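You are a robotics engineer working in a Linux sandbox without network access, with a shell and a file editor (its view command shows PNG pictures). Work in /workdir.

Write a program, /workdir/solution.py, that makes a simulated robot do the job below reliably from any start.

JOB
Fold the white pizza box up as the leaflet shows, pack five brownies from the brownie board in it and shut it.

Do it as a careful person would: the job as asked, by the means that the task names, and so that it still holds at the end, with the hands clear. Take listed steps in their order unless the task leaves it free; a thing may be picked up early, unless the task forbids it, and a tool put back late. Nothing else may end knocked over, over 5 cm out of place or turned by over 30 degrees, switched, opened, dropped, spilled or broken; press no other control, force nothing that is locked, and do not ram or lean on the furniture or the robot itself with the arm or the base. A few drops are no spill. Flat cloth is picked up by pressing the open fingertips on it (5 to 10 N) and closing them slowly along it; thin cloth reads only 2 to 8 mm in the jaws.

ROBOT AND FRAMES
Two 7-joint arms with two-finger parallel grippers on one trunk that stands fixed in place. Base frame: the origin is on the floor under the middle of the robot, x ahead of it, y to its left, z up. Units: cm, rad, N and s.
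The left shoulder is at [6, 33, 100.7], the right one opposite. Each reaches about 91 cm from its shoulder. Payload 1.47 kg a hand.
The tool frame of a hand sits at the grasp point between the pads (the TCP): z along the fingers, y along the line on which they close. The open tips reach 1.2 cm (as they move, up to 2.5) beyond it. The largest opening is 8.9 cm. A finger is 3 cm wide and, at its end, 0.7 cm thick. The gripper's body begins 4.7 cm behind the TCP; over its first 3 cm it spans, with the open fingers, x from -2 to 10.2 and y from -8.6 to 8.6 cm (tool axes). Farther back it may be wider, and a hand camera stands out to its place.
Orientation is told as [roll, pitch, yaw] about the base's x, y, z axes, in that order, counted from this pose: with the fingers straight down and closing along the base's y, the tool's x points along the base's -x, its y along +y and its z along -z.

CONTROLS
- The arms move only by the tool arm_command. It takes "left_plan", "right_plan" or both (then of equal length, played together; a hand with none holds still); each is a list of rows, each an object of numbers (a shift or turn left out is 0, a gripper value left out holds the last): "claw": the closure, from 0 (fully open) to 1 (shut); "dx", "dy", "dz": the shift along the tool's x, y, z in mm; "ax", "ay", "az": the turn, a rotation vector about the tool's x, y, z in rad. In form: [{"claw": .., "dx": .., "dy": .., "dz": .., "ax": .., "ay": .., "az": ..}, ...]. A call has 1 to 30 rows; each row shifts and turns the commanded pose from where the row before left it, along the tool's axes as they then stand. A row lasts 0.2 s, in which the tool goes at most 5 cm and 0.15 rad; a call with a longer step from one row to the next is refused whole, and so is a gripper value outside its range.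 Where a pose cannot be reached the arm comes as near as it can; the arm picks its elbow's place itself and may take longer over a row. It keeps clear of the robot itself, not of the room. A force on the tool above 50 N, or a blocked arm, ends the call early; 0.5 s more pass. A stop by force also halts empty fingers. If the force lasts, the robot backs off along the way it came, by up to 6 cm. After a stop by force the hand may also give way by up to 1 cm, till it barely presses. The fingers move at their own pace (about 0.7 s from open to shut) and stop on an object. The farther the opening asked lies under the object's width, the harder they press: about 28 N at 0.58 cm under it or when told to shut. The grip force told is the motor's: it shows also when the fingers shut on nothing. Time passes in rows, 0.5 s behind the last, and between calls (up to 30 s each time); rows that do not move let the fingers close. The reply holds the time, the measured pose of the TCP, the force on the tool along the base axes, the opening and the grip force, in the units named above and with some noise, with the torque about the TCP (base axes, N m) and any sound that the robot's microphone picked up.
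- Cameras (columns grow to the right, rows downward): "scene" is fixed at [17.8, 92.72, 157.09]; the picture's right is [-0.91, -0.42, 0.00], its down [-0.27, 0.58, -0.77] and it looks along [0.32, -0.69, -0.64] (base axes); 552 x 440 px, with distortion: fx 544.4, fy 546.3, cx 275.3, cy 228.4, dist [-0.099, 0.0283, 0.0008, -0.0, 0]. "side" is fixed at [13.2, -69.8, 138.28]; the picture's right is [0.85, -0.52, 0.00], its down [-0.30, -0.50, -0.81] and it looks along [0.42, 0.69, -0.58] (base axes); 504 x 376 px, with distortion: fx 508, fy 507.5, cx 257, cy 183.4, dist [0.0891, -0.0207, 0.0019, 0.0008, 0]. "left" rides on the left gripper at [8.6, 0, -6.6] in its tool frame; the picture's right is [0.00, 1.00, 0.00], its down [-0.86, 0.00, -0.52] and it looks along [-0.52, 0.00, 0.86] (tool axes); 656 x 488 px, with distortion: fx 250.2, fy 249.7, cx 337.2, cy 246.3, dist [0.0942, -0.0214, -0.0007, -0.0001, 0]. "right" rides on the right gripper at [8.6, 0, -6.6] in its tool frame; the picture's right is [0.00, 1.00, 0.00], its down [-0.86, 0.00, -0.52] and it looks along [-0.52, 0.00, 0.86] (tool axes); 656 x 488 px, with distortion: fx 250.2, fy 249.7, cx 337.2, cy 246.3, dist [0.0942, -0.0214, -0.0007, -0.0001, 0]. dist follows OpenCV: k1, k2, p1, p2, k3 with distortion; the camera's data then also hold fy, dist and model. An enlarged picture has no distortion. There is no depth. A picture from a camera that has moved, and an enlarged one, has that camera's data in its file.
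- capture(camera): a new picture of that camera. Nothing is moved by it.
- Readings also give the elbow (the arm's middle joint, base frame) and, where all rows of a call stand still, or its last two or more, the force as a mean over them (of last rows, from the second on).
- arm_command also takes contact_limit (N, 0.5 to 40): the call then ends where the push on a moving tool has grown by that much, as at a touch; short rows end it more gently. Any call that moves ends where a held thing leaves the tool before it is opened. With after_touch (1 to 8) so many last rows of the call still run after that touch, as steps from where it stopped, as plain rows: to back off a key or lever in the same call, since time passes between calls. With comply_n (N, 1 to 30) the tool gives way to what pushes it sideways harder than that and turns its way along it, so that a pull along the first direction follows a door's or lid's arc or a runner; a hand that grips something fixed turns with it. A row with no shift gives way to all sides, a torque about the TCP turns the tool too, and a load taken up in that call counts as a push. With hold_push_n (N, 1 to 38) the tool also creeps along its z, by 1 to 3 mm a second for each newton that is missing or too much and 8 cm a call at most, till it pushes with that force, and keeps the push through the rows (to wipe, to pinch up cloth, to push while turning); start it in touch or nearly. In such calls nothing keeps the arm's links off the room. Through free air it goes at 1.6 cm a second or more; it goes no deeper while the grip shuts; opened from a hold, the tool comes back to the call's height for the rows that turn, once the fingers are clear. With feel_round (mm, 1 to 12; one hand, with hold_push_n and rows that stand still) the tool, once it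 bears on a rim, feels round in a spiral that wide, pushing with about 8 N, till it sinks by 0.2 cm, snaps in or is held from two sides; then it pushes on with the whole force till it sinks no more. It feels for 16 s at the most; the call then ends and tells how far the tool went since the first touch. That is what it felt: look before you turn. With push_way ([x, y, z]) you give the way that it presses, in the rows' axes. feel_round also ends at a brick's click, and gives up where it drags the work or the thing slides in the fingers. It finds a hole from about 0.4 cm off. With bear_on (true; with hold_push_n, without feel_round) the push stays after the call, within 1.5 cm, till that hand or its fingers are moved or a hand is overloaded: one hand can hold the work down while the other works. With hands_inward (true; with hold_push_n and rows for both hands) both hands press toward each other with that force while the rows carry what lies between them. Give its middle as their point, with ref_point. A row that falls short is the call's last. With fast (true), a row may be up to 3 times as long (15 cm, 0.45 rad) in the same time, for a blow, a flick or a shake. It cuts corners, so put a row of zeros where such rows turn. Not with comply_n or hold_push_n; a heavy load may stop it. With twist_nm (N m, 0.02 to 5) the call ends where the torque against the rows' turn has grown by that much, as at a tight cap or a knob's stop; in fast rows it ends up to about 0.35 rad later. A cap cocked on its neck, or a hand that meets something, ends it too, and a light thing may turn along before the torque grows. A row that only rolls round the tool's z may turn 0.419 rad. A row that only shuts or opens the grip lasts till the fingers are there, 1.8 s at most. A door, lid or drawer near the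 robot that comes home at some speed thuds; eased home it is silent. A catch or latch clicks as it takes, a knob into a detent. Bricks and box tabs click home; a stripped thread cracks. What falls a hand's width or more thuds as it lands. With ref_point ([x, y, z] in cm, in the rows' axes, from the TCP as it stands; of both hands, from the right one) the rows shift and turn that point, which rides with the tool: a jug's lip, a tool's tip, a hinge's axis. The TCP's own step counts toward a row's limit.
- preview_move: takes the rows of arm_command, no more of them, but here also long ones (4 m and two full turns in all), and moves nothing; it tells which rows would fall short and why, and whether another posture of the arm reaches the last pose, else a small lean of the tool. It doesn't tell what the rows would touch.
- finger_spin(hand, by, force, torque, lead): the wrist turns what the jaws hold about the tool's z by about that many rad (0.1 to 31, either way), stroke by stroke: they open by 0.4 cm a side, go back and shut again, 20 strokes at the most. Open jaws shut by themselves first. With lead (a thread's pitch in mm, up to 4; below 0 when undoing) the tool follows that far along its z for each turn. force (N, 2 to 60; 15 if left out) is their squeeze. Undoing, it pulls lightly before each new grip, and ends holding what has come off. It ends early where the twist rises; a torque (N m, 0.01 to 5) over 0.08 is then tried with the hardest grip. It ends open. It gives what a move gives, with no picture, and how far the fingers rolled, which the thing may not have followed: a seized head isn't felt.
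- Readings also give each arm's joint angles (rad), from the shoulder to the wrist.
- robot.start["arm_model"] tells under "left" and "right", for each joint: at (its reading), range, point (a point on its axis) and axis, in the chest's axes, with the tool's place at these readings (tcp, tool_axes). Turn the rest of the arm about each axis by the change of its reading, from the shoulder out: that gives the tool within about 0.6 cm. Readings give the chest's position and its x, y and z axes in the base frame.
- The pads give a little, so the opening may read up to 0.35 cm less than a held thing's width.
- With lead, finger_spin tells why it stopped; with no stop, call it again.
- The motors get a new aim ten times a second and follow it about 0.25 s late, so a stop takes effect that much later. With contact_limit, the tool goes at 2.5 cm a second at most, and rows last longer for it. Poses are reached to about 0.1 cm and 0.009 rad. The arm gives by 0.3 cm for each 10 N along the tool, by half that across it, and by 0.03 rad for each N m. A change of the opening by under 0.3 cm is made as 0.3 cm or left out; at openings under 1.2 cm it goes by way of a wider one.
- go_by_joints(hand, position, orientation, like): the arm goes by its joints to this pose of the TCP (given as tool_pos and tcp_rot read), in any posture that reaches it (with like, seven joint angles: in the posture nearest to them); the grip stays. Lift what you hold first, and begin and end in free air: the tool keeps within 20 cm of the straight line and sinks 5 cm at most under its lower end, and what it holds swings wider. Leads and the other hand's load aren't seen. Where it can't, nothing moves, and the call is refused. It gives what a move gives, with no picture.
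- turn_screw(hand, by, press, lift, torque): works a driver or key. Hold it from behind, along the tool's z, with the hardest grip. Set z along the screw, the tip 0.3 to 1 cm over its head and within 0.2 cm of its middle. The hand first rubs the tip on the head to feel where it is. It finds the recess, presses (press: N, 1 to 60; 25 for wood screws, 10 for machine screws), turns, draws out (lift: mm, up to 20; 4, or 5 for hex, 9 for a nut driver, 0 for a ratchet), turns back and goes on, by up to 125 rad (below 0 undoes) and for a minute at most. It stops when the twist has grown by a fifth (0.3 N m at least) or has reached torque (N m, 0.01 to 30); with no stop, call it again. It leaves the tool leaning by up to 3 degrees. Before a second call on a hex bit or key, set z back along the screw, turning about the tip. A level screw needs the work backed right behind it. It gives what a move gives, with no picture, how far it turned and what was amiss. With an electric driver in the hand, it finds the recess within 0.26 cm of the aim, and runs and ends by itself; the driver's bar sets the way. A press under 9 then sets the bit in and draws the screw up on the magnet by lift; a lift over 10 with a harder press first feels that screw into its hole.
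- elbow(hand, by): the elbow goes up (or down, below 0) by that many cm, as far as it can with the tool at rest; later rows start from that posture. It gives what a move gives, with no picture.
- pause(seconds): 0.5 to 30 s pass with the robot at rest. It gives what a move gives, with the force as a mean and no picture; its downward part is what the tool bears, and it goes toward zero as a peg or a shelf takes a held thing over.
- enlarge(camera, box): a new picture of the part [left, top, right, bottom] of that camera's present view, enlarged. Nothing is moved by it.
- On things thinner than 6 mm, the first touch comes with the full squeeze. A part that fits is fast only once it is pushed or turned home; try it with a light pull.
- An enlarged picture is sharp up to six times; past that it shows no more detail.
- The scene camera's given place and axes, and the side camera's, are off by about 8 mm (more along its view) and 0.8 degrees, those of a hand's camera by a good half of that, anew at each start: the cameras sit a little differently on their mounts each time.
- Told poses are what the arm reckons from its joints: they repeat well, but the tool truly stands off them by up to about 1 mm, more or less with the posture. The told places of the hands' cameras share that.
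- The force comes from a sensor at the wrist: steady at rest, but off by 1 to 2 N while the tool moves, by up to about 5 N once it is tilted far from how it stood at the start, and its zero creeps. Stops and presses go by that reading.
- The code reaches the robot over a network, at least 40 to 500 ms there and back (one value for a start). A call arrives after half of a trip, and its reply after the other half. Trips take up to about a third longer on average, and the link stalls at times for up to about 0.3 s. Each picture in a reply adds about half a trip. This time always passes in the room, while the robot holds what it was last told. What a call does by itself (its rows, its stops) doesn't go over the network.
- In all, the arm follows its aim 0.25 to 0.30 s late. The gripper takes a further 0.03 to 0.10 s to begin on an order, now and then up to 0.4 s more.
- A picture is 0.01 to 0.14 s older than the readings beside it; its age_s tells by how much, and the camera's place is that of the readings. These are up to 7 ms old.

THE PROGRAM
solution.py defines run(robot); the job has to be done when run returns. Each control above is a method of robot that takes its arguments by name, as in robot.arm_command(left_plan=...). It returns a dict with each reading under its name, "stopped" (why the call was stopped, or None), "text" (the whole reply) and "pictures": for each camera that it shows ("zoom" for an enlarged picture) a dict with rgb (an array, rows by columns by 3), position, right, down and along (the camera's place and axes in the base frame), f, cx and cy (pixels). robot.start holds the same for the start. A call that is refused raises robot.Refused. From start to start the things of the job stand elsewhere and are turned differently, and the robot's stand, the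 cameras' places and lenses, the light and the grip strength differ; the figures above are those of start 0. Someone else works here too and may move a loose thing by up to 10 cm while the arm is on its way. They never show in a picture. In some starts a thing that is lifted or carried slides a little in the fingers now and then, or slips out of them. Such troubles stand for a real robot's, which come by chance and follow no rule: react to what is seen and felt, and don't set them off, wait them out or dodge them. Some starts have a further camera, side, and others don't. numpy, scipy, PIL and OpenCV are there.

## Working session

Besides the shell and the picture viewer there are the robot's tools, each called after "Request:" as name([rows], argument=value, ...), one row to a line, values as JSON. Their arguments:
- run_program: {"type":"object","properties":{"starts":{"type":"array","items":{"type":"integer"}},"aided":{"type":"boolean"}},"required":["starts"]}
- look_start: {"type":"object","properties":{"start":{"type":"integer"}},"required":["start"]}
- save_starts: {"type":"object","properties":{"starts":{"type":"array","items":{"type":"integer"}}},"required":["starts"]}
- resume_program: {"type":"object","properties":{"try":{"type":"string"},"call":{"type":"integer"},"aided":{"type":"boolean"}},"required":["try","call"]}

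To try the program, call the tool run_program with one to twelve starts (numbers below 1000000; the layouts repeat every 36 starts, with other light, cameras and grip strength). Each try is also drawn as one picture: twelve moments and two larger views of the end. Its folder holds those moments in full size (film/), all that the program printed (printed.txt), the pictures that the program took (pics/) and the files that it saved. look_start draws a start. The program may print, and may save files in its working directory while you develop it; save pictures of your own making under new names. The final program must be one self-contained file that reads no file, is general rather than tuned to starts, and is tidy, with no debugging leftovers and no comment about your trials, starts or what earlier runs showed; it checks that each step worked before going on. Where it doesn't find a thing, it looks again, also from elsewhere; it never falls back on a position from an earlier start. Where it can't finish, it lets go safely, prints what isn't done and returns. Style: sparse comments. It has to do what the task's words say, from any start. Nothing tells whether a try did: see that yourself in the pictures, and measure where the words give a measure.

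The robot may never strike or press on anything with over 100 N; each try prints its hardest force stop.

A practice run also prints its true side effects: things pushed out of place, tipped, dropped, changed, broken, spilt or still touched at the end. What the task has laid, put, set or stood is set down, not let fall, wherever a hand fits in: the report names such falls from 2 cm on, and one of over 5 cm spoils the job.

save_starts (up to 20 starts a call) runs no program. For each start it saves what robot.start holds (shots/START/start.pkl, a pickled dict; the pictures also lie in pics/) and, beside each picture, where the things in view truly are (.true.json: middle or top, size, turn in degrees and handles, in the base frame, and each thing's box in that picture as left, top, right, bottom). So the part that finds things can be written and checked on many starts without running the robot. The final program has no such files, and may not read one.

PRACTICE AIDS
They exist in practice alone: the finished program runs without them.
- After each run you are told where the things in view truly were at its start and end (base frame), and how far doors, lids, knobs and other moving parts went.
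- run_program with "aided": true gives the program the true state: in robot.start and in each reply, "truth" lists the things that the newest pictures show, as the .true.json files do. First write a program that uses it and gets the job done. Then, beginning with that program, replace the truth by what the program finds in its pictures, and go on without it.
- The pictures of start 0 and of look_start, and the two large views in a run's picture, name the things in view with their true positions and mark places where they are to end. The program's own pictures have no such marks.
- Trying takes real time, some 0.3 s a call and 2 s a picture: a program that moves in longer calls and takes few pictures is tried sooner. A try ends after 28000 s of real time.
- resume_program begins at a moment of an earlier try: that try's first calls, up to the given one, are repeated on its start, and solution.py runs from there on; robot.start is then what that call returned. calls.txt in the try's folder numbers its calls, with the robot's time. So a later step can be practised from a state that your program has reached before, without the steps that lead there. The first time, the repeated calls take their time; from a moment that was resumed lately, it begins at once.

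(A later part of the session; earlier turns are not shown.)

```bash
cd /workdir && cat src/job.py
```

```text
def arc(out, angle):
    """The ways along and off a panel that is folded up from lying toward out."""
    return out * cos(angle) + UP * sin(angle), UP * cos(angle) - out * sin(angle)


def on_lid(wall, lid, along, off=0.0):
    """A point of the lid in the box's frame, for given folds of the back wall and the lid."""
    way, normal = arc(EY, wall + lid)
    return vec(0, WALL_Y, CARD / 2) + WALL_HIGH * arc(EY, wall)[0] + along * way + off * normal


def between(start, end, count, reach=1.0):
    return [Frame(start.origin + (end.origin - start.origin) * t, start.yaw + (end.yaw - start.yaw) * t)
            for t in np.linspace(0, reach, count + 1)[1:]]


class Job:
    FLAT_ROOM = np.vstack([block(np.arange(-14, 21), np.arange(-15, 16), [0]),
                           block(np.arange(-9, 10), np.arange(-24, -15), [0]),
                           block(np.arange(-12, 13, 2), np.arange(16, 37, 2), [0])])
    LID_ROOM = np.vstack([block(np.arange(-14, 20), np.arange(-12, 32), [0]),
                          block(np.arange(-8, 9), np.arange(32, 43), [0])])

    def __init__(self, robot):
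        self.robot, self.arms = robot, Arms(robot)
        self.mounts = {hand: np.zeros(6) for hand in HANDS}
        self.whites = {hand: np.ones(3) for hand in HANDS}
        self.box, self.table, self.views = None, None, []

    def at(self, *args, **options):
        return self.box.frame.aim(*args, **options)

    # Looking

    def view(self, hand, reading=None):
        reading = reading or self.robot.capture(camera=hand)
        hands = {h: (*self.arms.pose(h), self.arms.width(h)) for h in HANDS}
        view = View(reading['pictures'][hand], hand, hands, self.mounts[hand])
        view.balance(self.whites[hand])
        return view

    def look(self, yaws, creases=()):
        """Stand the hands off and find the box again; creases: (name, lowest, highest) of uncertain folds."""
        for aside in (0, 4, -4):
            self.arms.move(**{hand: self.arms.nearer(hand, self.at(vec(aside, y, 17) + 3 * tool(yaw)[:, 0], tool(yaw), 0))
                              for hand, y, yaw in zip(HANDS, (17, -15), yaws)})
            self.views = [self.view(hand) for hand in HANDS]
            if self.box.follow(self.views, creases):
                return
        raise GiveUp('the box was lost from sight')

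    def survey(self):
        """Find the blank, the table's edge and height, and how the hand cameras sit."""
        views = [self.view(hand, self.robot.start) for hand in HANDS]
        if self.arms.where('right')[1] < -30:
            self.arms.move(right=self.arms.here('right', (0, -26 - self.arms.where('right')[1], 0))._replace(axes=tool(30)),
                           left=self.arms.here('left', 8 * EY)._replace(axes=tool(30)))
        for aside in (0, 8, -6, 0):
            above = Frame((48, 8 + aside, USUAL_TABLE))
            for yaw, height in ((90, 23), (180, 19)):
                self.arms.move(left=above.aim((0, 16, height), tool(yaw), 0), right=above.aim((0, -16, height), tool(yaw), 0))
                views += [self.view(hand) for hand in HANDS]
            self.box = Box(Frame((56, 3, USUAL_TABLE)))
            self.box.search(views[-4:], 22, 60)
            if self.calibrate(views, True):
                height = self.feel_height()
                before = Frame((*self.box.frame.origin[:2], height), self.box.frame.yaw)
                self.look((180, 180))
                if np.linalg.norm(self.box.frame.origin[:2] - before.origin[:2]) < 2:
                    self.box.frame = before
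                    self.calibrate(views, False)
                    self.table = TableTop(views, self.box)
                    return
            views = []
        raise GiveUp('the flat box was not found')

    def calibrate(self, views, height):
        for mount in self.mounts.values():
            mount[:] = 0
        self.box.fit(views, height=height, mounts=list(self.mounts.values()))
        for hand in HANDS:
            whites = [white for view in views if view.name == hand and (white := self.box.white(view)) is not None]
            if whites:
                self.whites[hand] = np.median(whites, 0)
        for view in views:
            view.balance(self.whites[view.name])
        return all(seen > 0.5 * total - 8 for seen, total in (self.box.agreement([view]) for view in views))

    def feel_height(self):
        axes = tool(180)
        self.arms.move(right=[self.at((0, -4, 9), axes, 0), self.at((0, -4, 2), axes)], trim=True)
        if not self.arms.move(right=self.at((0, -4, -1.5), axes), step=0.3, touch=3):
            raise GiveUp('the table was not felt')
        self.arms.move(right=self.arms.here('right')._replace(push=-7 * UP), rest=2)
        height = self.arms.where('right')[2] + 0.01 * self.arms.force('right')[2] - CARD
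        self.rise('right')
        return height

    # Small moves

    def rise(self, *hands, height=10):
        self.arms.ease_off()
        ups = {hand: max(height - self.box.frame.local(self.arms.where(hand))[2], 0.5) for hand in hands}
        self.arms.move(**{hand: [self.arms.here(hand, 0.5 * UP), self.arms.here(hand, up * UP)] for hand, up in ups.items()})

    def let_go(self):
        """Open what pinches and draw both hands straight up."""
        self.arms.ease_off()
        widths = {hand: self.arms.width(hand) for hand in HANDS}
        self.arms.move(rest=2, **{hand: self.arms.here(hand, width=width + 1.5 if 0.15 < width < 7 else width)
                                  for hand, width in widths.items()})
        self.rise(*HANDS, height=14)

    def achieve(self, what, done, act, yaws, creases=(), tries=4):
        """Act and look till it is done."""
        for _ in range(tries):
            if done():
                return
            try:
                act()
            except Trouble as trouble:
                print(f'{what}: {trouble}')
                self.let_go()
            self.look(yaws, creases)
        if not done():
            raise GiveUp(f'could not {what}')

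    def hold_down(self, hand, spot, axes, push):
        """Press shut fingertips on the card."""
        place = vec(*spot, CARD + 0.6 * (abs(axes[2, 0]) * PAD + abs(axes[2, 1]) * 0.55))
        self.arms.move(trim=True, **{hand: [self.at(place + 9 * UP, axes, 0), self.at(place + UP, axes)]})
        self.arms.bear_on(hand, self.at(place, axes, push=push))

    def pinch_front(self):
        """The right hand takes the finished front wall."""
        place, axes = vec(0, -9.34, 2.5), tool(180)
        self.arms.move(right=[self.at(place + 7 * UP, axes, 3.5), self.at(place, axes)], trim=True)
        self.arms.move(right=self.at(place, axes, 0), rest=3)
        if not 0.5 < self.arms.width('right') < 1.6:
            raise Trouble('the front wall is not in the fingers')

    def unpinch(self, hand):
        self.arms.move(rest=2, **{hand: self.arms.here(hand, width=3.5)})
        self.rise(hand)

    def side_grip(self, side, angle, width=None, up=0):
        axes = turn(side * EY, 90 - angle) @ tool(90, EY, 35)
        return self.at(vec(side * SIDE_X, 5.5, CARD / 2 + up) + 2.8 * arc(side * EX, angle)[0], axes, width)

    def pinch_side(self, side, angle):
        rest = self.box.angles[f'{SIDE_NAME[side]} side']
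        self.arms.move(left=[self.side_grip(side, rest, 4, up=8), self.side_grip(side, rest)], trim=True)
        self.arms.move(left=self.side_grip(side, angle, 0), rest=3)
        if not 0.12 < self.arms.width('left') < 0.8:
            raise Trouble('the side is not in the fingers')

    # Placing the blank

    def crowding(self, places, needed, liked_y, farthest):
        """How badly places suit the box. The table's edge must not lie right under an edge to be lifted."""
        inset = self.table.inset(places)
        overlap = np.maximum(1.5 - self.table.room(places[:, None] + Frame((0, 0, 0), self.table.yaw).world(needed)), 0)
        astray = np.maximum(7.5 - inset, 0) + np.maximum(np.minimum(inset - 11.5, 17 - inset), 0)
        reach = np.linalg.norm((places - self.arms.shoulder['right'])[:, :2], axis=1)
        strain = np.maximum(places[:, 0] - 55.8, 0) + np.maximum(reach - farthest, 0)
        return (0.1 * overlap.sum(1) + 4 * astray + 2 * strain + 0.2 * np.maximum(10.5 - inset, 0)
                + 0.03 * (places[:, 0] - 50) ** 2 + 0.01 * (places[:, 1] - liked_y) ** 2)

    def settle(self, needed, liked_y, farthest, shift):
        places = block(np.arange(36, 62, 0.5), np.arange(-6, 20), [self.box.frame.origin[2]])
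        costs = self.crowding(places, needed, liked_y, farthest)
        goal = Frame(places[costs.argmin()], self.table.yaw)

        def placed():
            frame = self.box.frame
            cost = self.crowding(frame.origin[None], needed, liked_y, farthest)[0]
            return abs(frame.yaw - goal.yaw) < 4 and cost < costs.min() + 2

        self.achieve('move the box to a free place', placed, lambda: shift(goal), (180, 180))

    def slide_blank(self, goal):
        axes, press = tool(180), -15 * UP
        spots = {hand: next((spot for spot in options if self.arms.stretch(hand, self.at(spot + 8 * UP, axes)) < 0.96), options[-1])
                 for hand, options in (('left', block([-2], np.arange(31, 15, -2), [CARD])),
                                       ('right', block([-2], np.arange(-9, -1, 1), [CARD])))}
        self.arms.move(trim=True, **{h: [self.at(s + 8 * UP, axes, 0), self.at(s + 0.8 * UP, axes)] for h, s in spots.items()})
        start = self.box.frame
        count = int(max(np.linalg.norm(goal.world(s) - start.world(s)) for s in spots.values()) / 2) + 1
        frames = [start] + between(start, goal, count, 1.17)
        self.arms.move(step=2.5, **{h: [self.at(s, axes)] + [frame.aim(s, axes, push=press) for frame in frames]
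                                    for h, s in spots.items()})
        self.box.frame = goal
        self.rise(*HANDS)

    def lay_out(self):
        """Slide the blank to a free place. If the board came along on it, push that back."""
        first = self.box.frame.origin
        self.settle(self.FLAT_ROOM, 10, 68, self.slide_blank)

        def clear():
            ahead = self.box.frame.world(block(np.arange(-12, 10, 0.5), np.arange(-25, -21.6, 0.5), [0]))
            return covered(self.views, ahead[self.table.inset(ahead) > 1.5]) < 0.04

        def act():
            back = self.box.frame.local(first)
            drift, axes = np.clip(back[0] / max(-back[1], 1), -0.4, 0.4), tool(90)
            self.arms.move(left=self.at((0, 14, 12), tool(180)), right=self.at((2, -7, 10), axes, 7))
            self.hold_down('left', (0, 12), tool(180), -20 * UP)
            self.arms.move(right=self.at((2, -7, 0.55), axes, point=(0, 0, tip_reach(7))), trim=True)
            self.arms.move(right=self.at((2 + 18 * drift, -25.5, 0.55), axes, point=(0, 0, tip_reach(7))), step=1.5)
            self.arms.move(right=self.arms.here('right', self.box.frame.axes @ EY))
            self.rise(*HANDS)

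        self.achieve('clear the front of the blank', clear, act, (180, 180), tries=3)

    def slide_box(self, goal):
        self.pinch_front()
        self.arms.move(right=[frame.aim((0, -9.34, 2.55), tool(180)) for frame in between(self.box.frame, goal, 5)])
        self.box.frame = goal
        self.unpinch('right')

    # Folding

    def fold_up(self, hand, name, along, yaw, top, dwell, spot, holding):
        """Fold a flat panel up to top degrees with the narrow side of shut fingers; the other hand holds a spot down."""
        panel, axes = PANELS[name], tool(yaw)
        self.hold_down(HANDS[hand == 'left'], spot, holding, 7 * panel.out - 33 * UP)
        out, point = panel.out, narrow_side(axes, -panel.out)
        hinge = panel.crease + along * np.abs(np.cross(out, UP))
        length = ((panel.corners - hinge) @ out).max()

        def finger(place, push=(0, 0, 0)):
            return self.at(place, axes, 0, push, point)

        def move(aims, **options):
            self.arms.move(**{hand: aims}, **options)

        def on_panel(angle, radius):
            way, normal = arc(out, angle)
            return hinge + radius * way - CARD / 2 * normal

        outside = on_panel(0, length + 0.9)
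        move([finger(outside + 7.5 * UP), finger(outside + 0.7 * UP)], trim=True)
        if self.box.angles[name] < 8:
            # Only friction can start the edge off the table; once bent, it stays high enough to push.
            def finger_place():
                return self.box.frame.local(self.arms.where(hand, point))

            move(finger(outside - 0.35 * UP), step=0.5, rest=1)
            floor = finger_place()[2] - 0.05 if self.arms.force(hand)[2] > 2 else -0.35
            edge, firm, extra = on_panel(0, length), 19, 0
            for _ in range(5):
                move(finger(edge + floor * UP, -(firm + extra) * out), step=0.8)
                felt = self.box.frame.axes.T @ self.arms.force(hand)
                edge = edge + (finger_place() - edge) @ out * out
                if length - (edge - hinge) @ out > 1.5:
                    raise Trouble(f'the edge of the {name} was not felt')
                missing = firm - felt @ out + 0.4 * max(felt[2], 0)
                if abs(missing) < 2 and felt[2] < 5:
                    break
                extra = np.clip(extra + 0.6 * missing, -4, 4)
                floor += 0.04 * max(felt[2] - 2, 0)
            hinge = hinge + edge - on_panel(0, length)
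            rising = [finger(on_panel(a, length) + floor * UP, 3.5 * arc(out, a)[1] - (firm + extra) * arc(out, a)[0])
                      for a in (19, 36)]
            move(rising)
            if self.arms.force(hand) @ self.box.frame.axes @ out < 5:
                raise Trouble(f'the {name} slipped off the finger')
            if top < 55:
                move(finger(on_panel(top, length) + (floor - 0.2) * UP, -7 * out), step=0.6, rest=4)
                move([finger(outside + z * UP) for z in (3, 9)])
                return
            move([finger(on_panel(30, length) + 1.6 * out), finger(on_panel(0, length + 1) + 0.2 * UP)])

        def pushing(angle):
            if angle >= 90:
                return finger(on_panel(angle, length - 1.1), 3.5 * arc(out, angle)[1])
            place = on_panel(angle, length)
            place[2] = max(place[2] - 1.1, 0.25)
            return finger(place, -np.interp(angle, (12, 24, 48, 90), (7, 7, 5, 3.5)) * out)

        angles = [a for a in (14, 24, 36, 48, 60, 75, 90, 106, 122, 138, 152) if a < top - 5] + [top]
        move([pushing(a) for a in angles])
        self.arms.wait(dwell)
        self.box.angles[name] = 0.6 * (top - 8)
        back = [finger(on_panel(a, length - 1.1)) for a in (135, 110, 85, 65) if a < top]
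        move(back + [finger(on_panel(0, length + 0.8) + z * UP) for z in (3.5, 8)])

    def fold_side(self, side):
        name = f'{SIDE_NAME[side]} side'

        def act():
            self.arms.move(left=self.at((side * 13, 8, 13), tool(0)), right=self.at((-5 * side, -7, 11), tool(180, -EY, 35)))
< truncated lines 296-328 >
        """Raise the front's free edge a little, so that open fingers can get at it."""
        def act():
            self.arms.move(left=self.at((0, -6, 12), tool(0, EY, 30)), right=self.at((0, -23, 12), tool(90)))
            self.fold_up('right', 'inner wall', 0, 90, 47, 0, (0, -12.6), tool(0, EY, 30))
            self.box.angles.update({'wall top': 1, 'inner wall': 12})
            self.rise('left')

        self.achieve('raise the edge of the front', lambda: self.box.angles['wall top'] + self.box.angles['inner wall'] > 8,
                     act, (20, 90), [('inner wall', 0, 45)])

    def straddle(self, y, z, outside, lead=0):
        """Open right hand: one fingertip at y, z to push the front, the other outside the near side to right it."""
        tilt = np.degrees(np.arcsin(np.clip((z - 3.4) / FULL_OPEN, 0, 1)))
        axes = turn(UP, -np.degrees(np.arcsin(lead / FULL_OPEN / cos(tilt)))) @ tool(90, -EX, tilt)
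        pin, reach = axes @ (0, -4.6, 1.2), max((axes @ (x, FULL_OPEN / 2, 1.2))[0] for x in (-1.4, 1.4))
        return self.at((-outside - reach, y - pin[1], z - pin[2]), axes, FULL_OPEN, point=(0, 0, 0))

    def roll_front(self):
        """Front wall up and inner wall over, with both sides held upright so that it passes between them."""
        self.pinch_side(1, 80)
        self.arms.move(right=[self.straddle(-23, 9, 11.3)._replace(axes=self.box.frame.axes @ tool(90)),
                              self.straddle(-22.8, 0.3, 11.3)], trim=True)
        rising = ((-21.55, 0.3, 0), (-21.15, 0.9, 0), (-20.5, 2.6, 0), (-19.3, 4.6, 0.5), (-17.5, 6.5, 1.5),
                  (-15.35, 7.9, 2.2), (-13.05, 8.5, 2.8), (-10.65, 8.6, 3))
        self.arms.move(right=[self.straddle(y, z, 11.3, lead) for y, z, lead in rising], step=1.5)
        self.arms.move(right=self.straddle(-10.7, 7.6, 9.3, 3), left=self.side_grip(1, 89), step=1)
        # Pushed close above the wall's top, the lower of the two creases there gives first.
        for y, z, lead, push in ((-9.95, 7.3, 3, (0, 8, -3)), (-9.3, 6.75, 3, (0, 8, -5)), (-8.8, 6.0, 2.5, (0, 5, -7)),
                                 (-6.2, 5.9, 1, (0, 2, -3)), (-5.7, 4.8, 0, (0, 0, -7)), (-5.9, 4.1, 0, (0, 0, -7))):
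            aim = self.straddle(y, z, 9.3, lead)
            self.arms.move(right=aim._replace(push=self.box.frame.axes @ push), step=0.8)
            if np.linalg.norm(self.arms.force('right')) > 25:
                raise Trouble('the inner wall is caught')

        def swung(angle):
            axes = tool(90 + angle)
            nearest = min((axes @ (x, -y, 1.2))[1] for x in (-PAD, PAD) for y in (4.45, 5.1))
            return self.at((-3.5 - (axes @ (0, -4.7, 1.2))[0], -7.3 - nearest, 5.0), axes, point=(0, 0, 0))

        def closing(width, x, y, z, asked=None, push=0):
            return self.at((x, y, z), tool(180), width if asked is None else asked, -push * EY,
                           (0, -width / 2, tip_reach(width)))

        self.arms.move(right=[swung(a) for a in range(0, 91, 15)], step=2)
        for args in ((5, -3, -7.2, 3.4), (3.2, -2, -7.1, 2.3), (3, -1.2, -7, 0.6)):
            self.arms.move(right=closing(*args), rest=2)
        for push in (0, 4, 8, 12, 12, 16, 16):
            width = max(self.arms.width('right') - 0.8, 0.95)
            self.arms.move(right=closing(width, -1, -9.8 + width, 0.65, 0, push), rest=5)
            if self.arms.width('right') < 1.15:
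                break
        else:
            raise Trouble('the inner wall does not come up to the front wall')
        self.arms.move(right=closing(0.95, -1, -8.85, 0.65, 0))
        self.unpinch('left')

    def press_tabs(self):
        axes = tool(270, vec(-0.5, 1, 0), 35)
        self.arms.move(left=[self.at((-4, 6, 13), tool(200), 0), self.at((-6.5, -3, 10), axes), self.at((-6.5, -9.4, 7.2), axes)],
                       trim=True)
        self.arms.clicked = False
        for force in (8, 16, 23, 29, 34, 38, 41, 44):
            self.arms.move(left=self.at((-6.5, -9.4, 5.65), axes, push=-force * UP), step=0.6, rest=1)
            if self.arms.clicked:
                break
        self.arms.move(left=[self.at((-6.5, -9.2, 6.5), axes), self.at((-6.5, -3, 11), axes)])
        self.unpinch('right')

    def lock_front(self):
        def act():
            self.roll_front()
            self.press_tabs()
            self.box.angles.update({name: 90 for name in CREASES if re.search('side|front', name)})
            self.box.angles.update({'wall top': 80, 'inner wall': 100})

        self.achieve('lock the front wall', lambda: self.arms.clicked and self.box.angles['front wall'] > 84, act,
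                     (180, 180), [('front wall', 0, 96)], tries=1)

    def fold_back_ears(self):
        names = {side: f'{word} back ear' for side, word in SIDE_NAME.items()}

        def act():
            self.pinch_front()
            for side, name in names.items():
                if self.box.angles[name] < 84:
                    self.fold_ear('left', side, 1, 270, 90, 158 if self.box.angles[name] < 45 else 166)
                    self.box.angles[name] = 92
            self.unpinch('right')

        self.achieve('fold the back ears in', lambda: all(self.box.angles[name] >= 84 for name in names.values()), act,
                     (180, 180), [(name, 0, 120) for name in names.values()])

    def fold_on_lid(self, name, along, yaw, top, dwell):
        axes, out = tool(180, -EY, 32), PANELS[name].out
        self.arms.move(left=self.at((13 * out[0], 30, 14), tool(yaw)), right=self.at((-3 * out[0], 14, 12), axes))
        self.fold_up('left', name, along, yaw, top, dwell, (-3 * out[0], 22), axes)
        self.rise('right')
        self.arms.move(left=self.at((8 * out[0], 30, 15), tool(yaw)), right=self.at((0, 0, 15), tool(180)))

    def fold_flap(self):
        """The flap is creased only lightly: its spring against the front wall keeps the lid shut."""
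        self.achieve('fold the flap up', lambda: self.box.angles['flap'] > 36,
                     lambda: self.fold_on_lid('flap', 0, 270, 92, 0.5), (180, 180), [('flap', 0, 75)])

    def fold_wing(self, side):
        name = f'{SIDE_NAME[side]} wing'
        self.achieve(f'fold the {name} up', lambda: self.box.angles[name] > 87,
                     lambda: self.fold_on_lid(name, 25.5, 0, 162, 5), (20, 180), [(name, 0, 111)])

    def raise_back(self):
        flap = self.box.angles['flap'] + 5

        def by_flap(angle, width=None, off=0):
            way = arc(EY, angle + flap)[0]
            return self.at(on_lid(angle, 0, FLAP_Y - LID_Y) + (2.2 + off) * way, turn(EX, angle + flap - 90) @ tool(180), width)

        def act():
            self.pinch_front()
            rest = self.box.angles['back wall']
            self.arms.move(left=[self.at((0, 34, 16), tool(180)), by_flap(rest, 3, 7), by_flap(rest)])
            self.arms.move(left=by_flap(rest, 0), rest=3)
            self.arms.move(left=[by_flap(a) for a in np.linspace(rest, 65, 8)[1:]], step=3.5)
            self.arms.wait(2)
            self.arms.move(left=[by_flap(a) for a in (52, 39, 26)], step=3.5)
            self.arms.move(left=by_flap(26, 3.5), rest=3)
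            self.arms.move(left=by_flap(24, off=6))
            self.box.angles.update({'back wall': 18, 'lid': -1})
            self.unpinch('right')

        self.achieve('raise the back wall', lambda: self.box.angles['back wall'] > 9, act, (180, 180), [('back wall', 0, 45)])

    # Packing

    def brownie_overview(self):
        """The brownies that lie in the box, and the others."""
        origin = self.box.frame.origin
        views = []
        for x, y in ((origin[0] + 2, origin[1] - 4), (origin[0] + 4, -22), (origin[0] + 8, -34)):
            self.arms.move(right=Frame((min(x, 62), y, origin[2])).aim((0, 0, 20), tool(180), 0))
            views.append(self.view('right'))
        self.box.follow(views[:2])
        packed = find_brownies(views[:1], self.box.frame.origin, (12, 12), [origin[2] + CARD])
        packed = [b for b in packed if np.abs(self.box.frame.local(b.origin)[:2]).max() < 6.5]
        loose = find_brownies(views, (58, -15), (30, 40), origin[2] + vec(0, 0.5, 1, 1.5))
        return packed, [b for b in loose if self.table.inset(b.origin) > 0
                        and all(np.linalg.norm(b.origin - p.origin) > 2 for p in packed)]

    def grasp_axes(self, brownie):
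        """Fingers square to the brownie, leant about their closing line as far as the reach asks."""
        yaw = (brownie.yaw - 140) % 90 + 140
        for lean in range(0, 40, 5):
            axes = tool(yaw, tool(yaw)[:, 0] * -1, lean)
            if self.arms.stretch('right', Frame(brownie.origin).aim(7 * UP, axes)) < 0.965:
                break
        return yaw, lean

    def fetch(self, brownie, slot):
        def over(frame, yaw, height, width=None):
            axes = tool(yaw, -tool(yaw)[:, 0], lean)
            return frame.aim((0, 0, height + PAD * sin(lean)) - 0.3 * tool(yaw)[:, 0] * sin(lean), axes, width)

        for _ in range(3):
            yaw, lean = self.grasp_axes(brownie)
            self.arms.move(right=[over(Frame(brownie.origin), yaw, z, 5.6) for z in (10, 6)], trim=True)
            near = find_brownies([self.view('right')], brownie.origin, (13, 13), [brownie.origin[2]])
            if not near:
                raise Trouble('a brownie is gone')
            seen, brownie = brownie, min(near, key=lambda b: np.linalg.norm(b.origin - brownie.origin))
            if np.linalg.norm(seen.origin - brownie.origin) < 2:
                break
        yaw, source = self.grasp_axes(brownie)[0], Frame(brownie.origin)
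        self.arms.move(right=[over(source, yaw, z) for z in (3, 0.35)], step=1.5)
        self.arms.move(right=over(source, yaw, 0.35, 3.65), rest=4)
        self.arms.lost = False
        target = Frame(self.box.frame.world((*slot, CARD)), self.box.frame.yaw)
        carry = target.origin[2] + 6.2 - source.origin[2]
        self.arms.move(right=[over(source, yaw, 1.5), over(source, yaw, carry), over(target, 180, 6.2)], step=3)
        if self.arms.lost:
            raise Trouble('a brownie slipped out')
        self.arms.move(right=[over(target, 180, z) for z in (1.5, 0.35)], step=2)
        self.arms.move(right=over(target, 180, 0.35, 4.9), rest=2)
        self.arms.move(right=over(target, 180, 9))

    def pack(self):
        for _ in range(5):
            packed, loose = self.brownie_overview()
            if len(packed) >= 5:
                return
            taken = [self.box.frame.local(b.origin)[:2] for b in packed]
            slots = [s for s in ((5, 3.8), (3, -3), (0, 3.8), (-3, -3), (-5, 3.8))
                     if all(np.abs(t - s).max() > 4 for t in taken)]
            try:
                for brownie, slot in zip(sorted(loose, key=lambda b: -b.origin[0]), slots):
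                    self.fetch(brownie, slot)
            except Trouble as trouble:
                print(f'pack the brownies: {trouble}')
                self.let_go()
        raise GiveUp('could not pack five brownies')

    # Shutting

    def shut_lid(self):
        def right(y, z, lean, press=0):
            axes = tool(90, -EY, lean)
            return self.at((0, y, z), axes, 6, -press * UP, narrow_side(axes, EY, 6))

        def left(place, lean=19, press=0):
            axes = tool(270, EY, lean)
            return self.at(place, axes, 0, -press * UP, narrow_side(axes, -EY))

        def under_edge(wall, lean):
            return left(on_lid(wall, 0, FLAP_Y - LID_Y, -CARD / 2) - 3 * vec(0, sin(lean), cos(lean)), lean)

        def outside(lid, along, press=0, wall=90):
            return left(on_lid(wall, lid, along, -CARD / 2), press=press)

        move = self.arms.move
        rest = self.box.angles['back wall']
        edge = on_lid(rest, 0, FLAP_Y - LID_Y)
        low = max(edge[2] - 3.5, 0.5)
        move(right=[right(-13, 12, 10), right(-11.5, 8, 30), right(-10.6, 3, 30), right(-9.85, 3, 30)],
             left=[left((0, 38, 18), 10), left((0, 39, low + 7), 35), left((0, 37, low + 2), 35), left((0, edge[1] + 0.5, low), 35)])
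        move(left=[under_edge(wall, lean) for wall, lean in ((12, 35), (25, 35), (35, 30), (45, 25), (55, 20), (65, 19))
                   if wall > rest], step=3)
        move(left=[outside(0, 15, wall=75), outside(0, 14, wall=89), outside(15, 14), outside(25, 14)], step=3)
        move(left=[outside(lid, 14) for lid in (35, 45, 55, 65, 71)], step=2)
        move(left=[outside(71, t) for t in (10, 6, 4)] + [outside(71, 2.6, 4), outside(71, 2, 15)], step=1.5)
        move(right=[right(-12.8, 4, 25), right(-12.6, 7.4, 10)], step=2)
        move(right=[right(y, z, 10) for y, z in ((-11, 7.3), (-10.2, 6.6), (-9.3, 6.1), (-8.4, 5.9))], step=0.5)
        move(right=right(-8.4, 5.65, 10, 8), rest=2)
        move(left=[outside(71, 3, 3), outside(71, 12)], step=2)
        for lid in (74, 77, 80, 83):
            move(left=outside(lid, 12))
        move(right=[right(-8.6, 6.2, 10), right(-12, 9, 15), right(-15, 13, 10)])
        move(left=[outside(88, 12), outside(90, 12, 8)], step=0.5)
        self.arms.wait(4)
        self.box.angles.update({'back wall': 90, 'lid': 90, 'flap': 88, 'near wing': 90, 'far wing': 90})
        self.rise('left', height=12)

    def shut(self):
        self.achieve('shut the lid', lambda: self.box.angles['back wall'] + self.box.angles['lid'] > 175, self.shut_lid,
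                     (180, 180), [('lid', 0, 96)], tries=1)

    def steps(self):
        return [('find the flat box', self.survey),
                ('lay it out', self.lay_out),
                ('near side up', lambda: self.fold_side(-1)),
                ('far side up', lambda: self.fold_side(1)),
                ('near front ear in', lambda: self.fold_front_ear(-1)),
                ('far front ear in', lambda: self.fold_front_ear(1)),
                ('edge of the front up', self.bend_inner_wall),
                ('front wall up and locked', self.lock_front),
                ('make room for the lid', lambda: self.settle(self.LID_ROOM, 1, 62, self.slide_box)),
                ('back ears in', self.fold_back_ears),
                ('flap up', self.fold_flap),
                ('near wing up', lambda: self.fold_wing(-1)),
                ('far wing up', lambda: self.fold_wing(1)),
                ('back wall up', self.raise_back),
                ('pack five brownies', self.pack),
                ('shut the lid', self.shut)]


def run(robot):
    job = Job(robot)
    steps = job.steps()
    for index, (_, step) in enumerate(steps):
        try:
            step()
        except (GiveUp, Trouble, robot.Refused) as reason:
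            print(f'Stopped: {reason}. Not done:', ', '.join(name for name, _ in steps[index:]))
            try:
                job.let_go()
            except (Trouble, robot.Refused):
                print('The hands could not be drawn clear.')
            return
    print('The box is folded, holds five brownies and is shut.')
```

```bash
cd /workdir && sed -n 290,332p src/job.py; cat src/cake.py src/table.py; cat src/dbg.py; cat M; cat load.py sub.py
```

```text
    def fold_side(self, side):
        name = f'{SIDE_NAME[side]} side'

        def act():
            self.arms.move(left=self.at((side * 13, 8, 13), tool(0)), right=self.at((-5 * side, -7, 11), tool(180, -EY, 35)))
            self.fold_up('left', name, 1.5 if side > 0 else 0, 0, 145, 4, (-5 * side, -1), tool(180, -EY, 35))
            self.box.angles[name] = 79
            self.rise('right')

        self.achieve(f'fold the {name} up', lambda: self.box.angles[name] > 71, act, (20, 180), [(name, 0, 93)])

    def fold_ear(self, hand, side, end, yaw, upright, top):
        """Sweep shut fingers round an ear's crease."""
        axes, (way, inward) = tool(yaw), arc(side * EX, upright)
        hinge = vec(side * SIDE_X, end * EAR_Y, CARD / 2) + 3.6 * way

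        def behind(angle, gap=0, up=0):
            along, off = end * EY * cos(angle) + inward * sin(angle), inward * cos(angle) - end * EY * sin(angle)
            gap += CARD / 2 + PAD * abs(off @ axes[:, 0]) + 1.1 * abs(off @ axes[:, 1])
            return self.at((*(hinge + 3.6 * along - gap * off)[:2], 3 + up), axes, 0)

        self.arms.move(trim=True, **{hand: [behind(0, 1, 7), behind(0, 1)]})
        self.arms.move(step=2, **{hand: [behind(a) for a in np.linspace(0, top, 11)]})
        self.arms.wait(4)
        self.arms.move(**{hand: [behind(top - 25), behind(top - 50), behind(80), behind(80, up=7)]})

    def fold_front_ear(self, side):
        name = f'{SIDE_NAME[side]} front ear'

        def act():
            self.pinch_side(side, 85)
            self.fold_ear('right', side, -1, 90, 85, 152 if self.box.angles[name] < 45 else 160)
            self.box.angles[name] = 88
            self.unpinch('left')

        self.achieve(f'fold the {name} in', lambda: self.box.angles[name] > 76, act, (20, 90), [(name, 0, 114)])

    def bend_inner_wall(self):
        """Raise the front's free edge a little, so that open fingers can get at it."""
        def act():
            self.arms.move(left=self.at((0, -6, 12), tool(0, EY, 30)), right=self.at((0, -23, 12), tool(90)))
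            self.fold_up('right', 'inner wall', 0, 90, 47, 0, (0, -12.6), tool(0, EY, 30))


def find_brownies(views, middle, span, levels):
    """Frames at the foot of the brownies seen within span of a place; levels are the heights they may lie at."""
    pitch = 0.15
    xs, ys = (np.arange(c - s, c + s, pitch) for c, s in zip(middle, span))
    cells = block(xs, ys, [0]).reshape(len(xs), len(ys), 3)
    masks = []
    for view in views:
        r, g, b = cv2.split(view.colour)
        dark = ndimage.binary_closing((r < 0.42 * view.light) & (r > 1.15 * b) & (r > 1.2 * g), iterations=2)
        masks.append(np.where(view.hidden, 0, np.where(ndimage.binary_fill_holes(dark), 1, -1)))
    found = []
    for level in levels:
        votes = np.array([view.at(mask, view.project(cells + (level + z) * UP))
                          for view, mask in zip(views, masks) for z in (0.1, BROWNIE[2] - 0.1)])
        feet = ndimage.binary_opening((votes.min(0) >= 0) & (votes.sum(0) >= 2), iterations=6)
        labels, count = ndimage.label(feet)
        for label in range(1, count + 1):
            spots = cells[labels == label][:, :2].astype(np.float32)
            centre, size, angle = cv2.minAreaRect(spots)
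            area = len(spots) * pitch ** 2
            if 3.0 < min(size) and max(size) < 4.9 and area > 0.7 * np.prod(size):
                found.append((area, Frame((*centre, level), angle)))
    kept = []
    for _, frame in sorted(found, key=lambda item: -item[0]):
        if all(np.linalg.norm(frame.origin - other.origin) > 3 for other in kept):
            kept.append(frame)
    return kept


def wood_at(view, points):
    """Which points a view shows, which of them as bare wood, and how warm their colour is."""
    pixels = view.project(points)
    shown = ~view.at(view.hidden, pixels)
    r, g, b = np.moveaxis(view.at(cv2.GaussianBlur(view.colour, (0, 0), 1.0), pixels), -1, 0)
    brown = shown & (r > 0.33 * view.light) & (r - b > 0.3 * r) & (g > 0.62 * r) & (g < 0.92 * r)
    return shown, brown, brown * np.minimum((r - b) / view.light, 0.4)


def covered(views, points):
    """The part of some points of the table that something lies on."""
    shown, brown, _ = np.any([wood_at(view, points) for view in views], 0)
    return (shown & ~brown).sum() / max(shown.sum(), 1)


class TableTop:
    """The table's near edge, and the room between the things on it, on a 0.5 cm grid."""
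    X, Y = np.arange(15, 110, 0.5), np.arange(-65, 75, 0.5)

    def __init__(self, views, box):
        self.cells = block(self.X, self.Y, [box.frame.origin[2]]).reshape(len(self.X), len(self.Y), 3)
        local = box.frame.local(self.cells)
        blank = ndimage.binary_dilation(np.any([panel.covers(local) for panel in PANELS.values()], 0), iterations=3)
        seen, wood, warmth = np.sum([wood_at(view, self.cells) for view in views], 0) * ~blank
        self.point, self.yaw = self.near_edge(warmth, seen)
        taken = (seen > 0) & ~ndimage.binary_closing(wood > 0) & (self.inset(self.cells) > 1.5)
        taken = ndimage.binary_closing(ndimage.binary_opening(taken, iterations=2), iterations=6)
        self.room_grid = ndimage.distance_transform_edt(~taken) / 2

    def near_edge(self, warmth, seen):
        """The line across which the most wood begins."""
        best, depth, along = -np.inf, 8, np.arange(-50, 60, 1.0)
        for angle in np.arange(-12, 12.1, 1):
            axes = turn(UP, angle)
            points = block(self.X[:100], along, [0]).reshape(100, len(along), 3) @ axes.T
            sums, counts = (ndimage.uniform_filter1d(self.read(grid, points), depth, 0) for grid in (warmth, seen))
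            known = (counts[depth:] > 0.4) & (counts[:-depth] > 0.4)
            means = sums / np.maximum(counts, 0.4)
            score = ((means[depth:] - means[:-depth]) * known).sum(1)
            if score.max() > best:
                best, edge = score.max(), (axes @ (self.X[score.argmax() + depth // 2] - 0.25, 0, 0), angle)
        if best < 3:
            raise GiveUp('the edge of the table was not found')
        return edge

    def read(self, grid, points):
        where = [(points[..., 0] - self.X[0]) * 2, (points[..., 1] - self.Y[0]) * 2]
        return ndimage.map_coordinates(grid, where, order=1, mode='nearest')

    def inset(self, points):
        return (points - self.point) @ vec(cos(self.yaw), sin(self.yaw), 0)

    def room(self, points):
        return self.read(self.room_grid, points)


# ---------------------------------------------------------------- development wrapper
import pickle, zlib, base64, sys, traceback, time as _time
np.set_printoptions(suppress=True, linewidth=200)
class D: n = 0; job = None; truth = {}; t0 = _time.time(); views = 0; step = ''; quiet = False
def log(*a):
    with open('log.txt', 'a') as f: _print(*a, file=f)
_print = print
def print(*a):
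    log('PRINT', *a); _print(*a)
def short(name): return ''.join(w[0] for w in name.split()) if ' ' in name else name
def ours(name): return name.replace('white pizza box ', '').replace('left ', 'near ').replace('right ', 'far ').replace('lid wing', 'wing').replace('lid flap', 'flap')
def true_angles(T): return {ours(t['name']): t['now'] for t in T or [] if 'now' in t}
def abbr(n): return {'far wing': 'fW', 'near wing': 'nW', 'front wall': 'fw'}.get(n, short(n))
def fmt(A): return ' '.join(f'{abbr(k)}={v:.0f}' for k, v in sorted(A.items()) if abs(v) > .5)
class Counted:
    def __init__(s, robot): s.r = robot; s.start = robot.start; s.Refused = robot.Refused
    def __getattr__(s, k):
        f = getattr(s.r, k)
        def g(**kw):
            out = f(**kw); D.n += 1; D.last = out
            for t in out.get('truth') or []:
                if t['name'] == 'white pizza box':
                    o = D.truth.get('box'); D.truth['box'] = t
                    if o and np.linalg.norm(np.subtract(o['centre'], t['centre'])) > 1.5: log('   BOX MOVED', o['centre'], o['yaw'], '->', t['centre'], t['yaw'])
            return out
        return g
_play = Arms.play
def play(s, legs, *a):
    why, done = _play(s, legs, *a); r = s.reading
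    F = D.job.box.frame if D.job.box else Frame((0, 0, 74)); A = true_angles(r.get('truth'))
    ch = {k: v for k, v in A.items() if abs(v - D.truth.get(k, 0)) >= 2}; D.truth.update(ch)
    f = lambda h: ' '.join(f'{v:.0f}' for v in F.axes.T @ s.force(h) + 0)
    log(f"[{D.n}] {r['time']:.0f}", *[f"{h[0]}({' '.join(f'{v:.2f}' for v in F.local(s.where(h)))}) F({f(h)}) w{s.width(h):.2f}" + (f" g{r[h+'_grip_force']:.1f}" if s.width(h) > .1 and r[h+'_grip_force'] > .4 else '') for h in HANDS if h in legs[0]],
        *[f"|{h[0]} F({f(h)})" for h in HANDS if h not in legs[0] and np.linalg.norm(s.force(h)) > 4], ' '.join(f'{abbr(k)}={v:.0f}' for k, v in sorted(ch.items())), (r['stopped'] or '')[:90],
        *[l[:200] for l in r['text'].split('\n') if not (l.startswith(('time:', 'chest ', 'left_', 'right_', 'stopped in', 'stops so far')) or 'joints allow' in l)])
    return why, done
Arms.play = play
for _n in ('bear_on', 'ease_off'):
    def _w(s, *a, _f=getattr(Arms, _n), _n=_n):
        n = D.n; _f(s, *a); F = D.job.box.frame; r = s.reading
        if D.n > n: log(f"[{D.n}] {r['time']:.0f}", _n, *[f"{h[0]}({' '.join(f'{v:.2f}' for v in F.local(s.where(h)))}) F({' '.join(f'{v:.0f}' for v in F.axes.T @ s.force(h))}) w{s.width(h):.2f}" for h in HANDS],
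            *[l[:300] for l in r['text'].split('\n') if not (l.startswith(('time:', 'chest ', 'left_', 'right_', 'stops so far')) or 'joints allow' in l)])
    setattr(Arms, _n, _w)
_init = View.__init__
def vinit(s, picture, name, hands, mount):
    _init(s, picture, name, hands, mount); D.views += 1; s.id = f'{D.n:03d}{name[0]}'
    p = {k: v for k, v in picture.items() if k != 'rgb'}
    cv2.imwrite(f'snap_{s.id}.png', np.ascontiguousarray(np.asarray(picture['rgb'])[:, :, ::-1]))
    s.truth = getattr(D, 'last', D.job.robot.start).get('truth')
    with open('views.pkl', 'ab') as f: pickle.dump(('view', s.id, p, name, hands, mount.copy(), D.job.whites[name], s.truth, D.step), f)
View.__init__ = vinit
_follow = Box.follow
def follow(s, views, creases=()):
    before = (s.frame.origin, s.frame.yaw, dict(s.angles)); t0 = _time.process_time()
    ok = _follow(s, views, creases); seen, total = s.agreement(views)
    T = [t for v in views for t in v.truth or []]; A = true_angles(T); b = [t for t in T if t['name'] == 'white pizza box']
    with open('views.pkl', 'ab') as f: pickle.dump(('follow', [v.id for v in views], before, creases, D.step), f)
    log(f'  LOOK {ok} {seen:.0f}/{total} {_time.process_time()-t0:.1f}s at', s.frame.origin.round(2), round(s.frame.yaw, 1), 'true', b and (b[0]['centre'], b[0]['yaw']),
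        ' '.join(f'{abbr(k)}={v:.0f}' + (f'!{A[k]:.0f}' if k in A and abs(A[k] - v) > 3 else '') for k, v in sorted(s.angles.items()) if abs(v) > .5 or abs(A.get(k, 0)) > 3))
    if CHEAT and b:
        bad = np.linalg.norm(s.frame.origin[:2] - b[0]['centre'][:2]) > .3 or abs(s.frame.yaw - b[0]['yaw']) > 1.5
        if bad: s.frame = Frame((*b[0]['centre'][:2], s.frame.origin[2]), b[0]['yaw']); log('  CHEAT frame')
        for k, v in A.items():
            if abs(v - s.angles[k]) > 4: s.angles[k] = v
        return True
    return ok
Box.follow = follow
_cov = covered
def covered(views, points):
    c = _cov(views, points); log('  COVERED', round(c, 3)); return c
_find = find_brownies
def find_brownies(views, middle, span, levels):
    t0 = _time.process_time(); out = _find(views, middle, span, levels)
    T = {tuple(t['centre']): t for v in views for t in v.truth or [] if t['name'] == 'brownie'}
    with open('views.pkl', 'ab') as f: pickle.dump(('brownies', [v.id for v in views], middle, span, levels), f)
    def err(b):
        if not T: return (*b.origin.round(1), round(b.yaw))
        c = min(T, key=lambda c: np.linalg.norm(b.origin - c)); return tuple(float(x) for x in (*(b.origin + (0, 0, .9) - c).round(1), round((b.yaw - T[c]['yaw'] + 45) % 90 - 45)))
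    log(f'  BROWNIES {len(out)} of {len(T)} {_time.process_time()-t0:.1f}s', [err(b) for b in out])
    if CHEAT > 1: return [Frame(np.subtract(c, (0, 0, .9)), t['yaw']) for c, t in T.items() if (np.abs(np.subtract(c[:2], middle[:2])) < span).all()]
    return out
def save_state(job, index):
    a = job.arms
    st = dict(n=D.n, index=index, mounts=job.mounts, whites=job.whites, arms={k: v for k, v in a.__dict__.items() if k not in ('robot', 'reading')},
              box=job.box and (job.box.frame.origin, job.box.frame.yaw, job.box.angles), table=job.table and (job.table.point, job.table.yaw, job.table.room_grid.astype(np.float16)),
              rest={k: v for k, v in job.__dict__.items() if k not in ('robot', 'arms', 'mounts', 'whites', 'box', 'table', 'views')})
    with open('state.pkl', 'ab') as f: pickle.dump(st, f)
def load_state(job, st):
    D.n = st['n']; job.mounts, job.whites = st['mounts'], st['whites']; job.arms.__dict__.update(st['arms']); job.__dict__.update(st['rest'])
    job.box = Box(Frame(*st['box'][:2])); job.box.angles = st['box'][2]
    job.table = TableTop.__new__(TableTop); job.table.point, job.table.yaw, g = st['table']; job.table.room_grid = g.astype(float)
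_jinit, _steps = Job.__init__, Job.steps
ST = RESUME and pickle.loads(zlib.decompress(base64.b64decode(RESUME)))
def jinit(s, robot):
    D.job = s
    if ST:
        robot.start.setdefault('arm_model', ST['arms']['model']); robot.start.setdefault('chest position', [0, 0, 100.7])
    _jinit(s, Counted(robot))
    if ST: load_state(s, ST)
def steps(s):
    def wrap(i, name, step):
        def go():
            if i > LAST: raise SystemExit
            D.step = name; save_state(s, i); log(f'== {i} {name} call {D.n} robot {s.arms.reading["time"]:.0f}s real {_time.time()-D.t0:.0f}s'); step()
        return go
    return [(n, wrap(i, n, f)) for i, (n, f) in enumerate(_steps(s)) if i >= (ST['index'] if ST else 0)]
Job.__init__, Job.steps = jinit, steps
_run = run
def run(robot):
    try: _run(robot)
    except SystemExit: pass
    except Exception: log('PRINT CRASH', traceback.format_exc())
    log(f'== end call {D.n} robot {D.job.arms.reading["time"]:.0f}s real {_time.time()-D.t0:.0f}s')
#!/usr/bin/env python3
# ./M [final] [cheat=0/1/2] [last=N] [from=RUN:STEP]   builds solution.py
import sys,pickle,glob,os,time,zlib,base64
os.chdir('/workdir'); o=dict(a.split('=') for a in sys.argv[1:] if '=' in a)
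src=''.join(open(f'src/{x}.py').read() for x in ('geo','eyes','table','cake','arms','job'))
if 'final' not in sys.argv:
    res=None
    if 'from' in o:
        r,i=o['from'].split(':'); d=glob.glob(f'runs/{r}*')[0]; f=open(d+'/state.pkl','rb')
        while True:
            st=pickle.load(f)
            if st['index']==int(i): break
        res=base64.b64encode(zlib.compress(pickle.dumps(st))); print('resume',os.path.basename(d),'call',st['n'])
    src+=f"\nRESUME={res!r}\nCHEAT={o.get('cheat',0)}\nLAST={o.get('last',99)}\n"+open('src/dbg.py').read()
    if os.path.exists('src/patch.py'): src+=open('src/patch.py').read()
compile(src,'s','exec'); open('solution.py','w').write(src); print(time.ctime())
import pickle,numpy as np
src=''.join(open(f'/workdir/src/{x}.py').read() for x in ('geo','eyes','table','cake','arms','job'))
exec(src)
class FakeRobot: start=pickle.load(open('/workdir/shots/24/start.pkl','rb'))
def unpickle(path):
    out=[]; f=open(path,'rb')
    while True:
        try: out.append(pickle.load(f))
        except EOFError: return out
def sub(f,a,b,n=1):
    f='/workdir/src/'+f+'.py'; s=open(f).read(); assert s.count(a)>=1,(f,a); open(f,'w').write(s.replace(a,b) if n==0 else s.replace(a,b,n))
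def cut(f,start,end,new):
    f='/workdir/src/'+f+'.py'; s=open(f).read(); i=s.index(start); j=s.index(end,i) if end else len(s); open(f,'w').write(s[:i]+new+s[j:])
```

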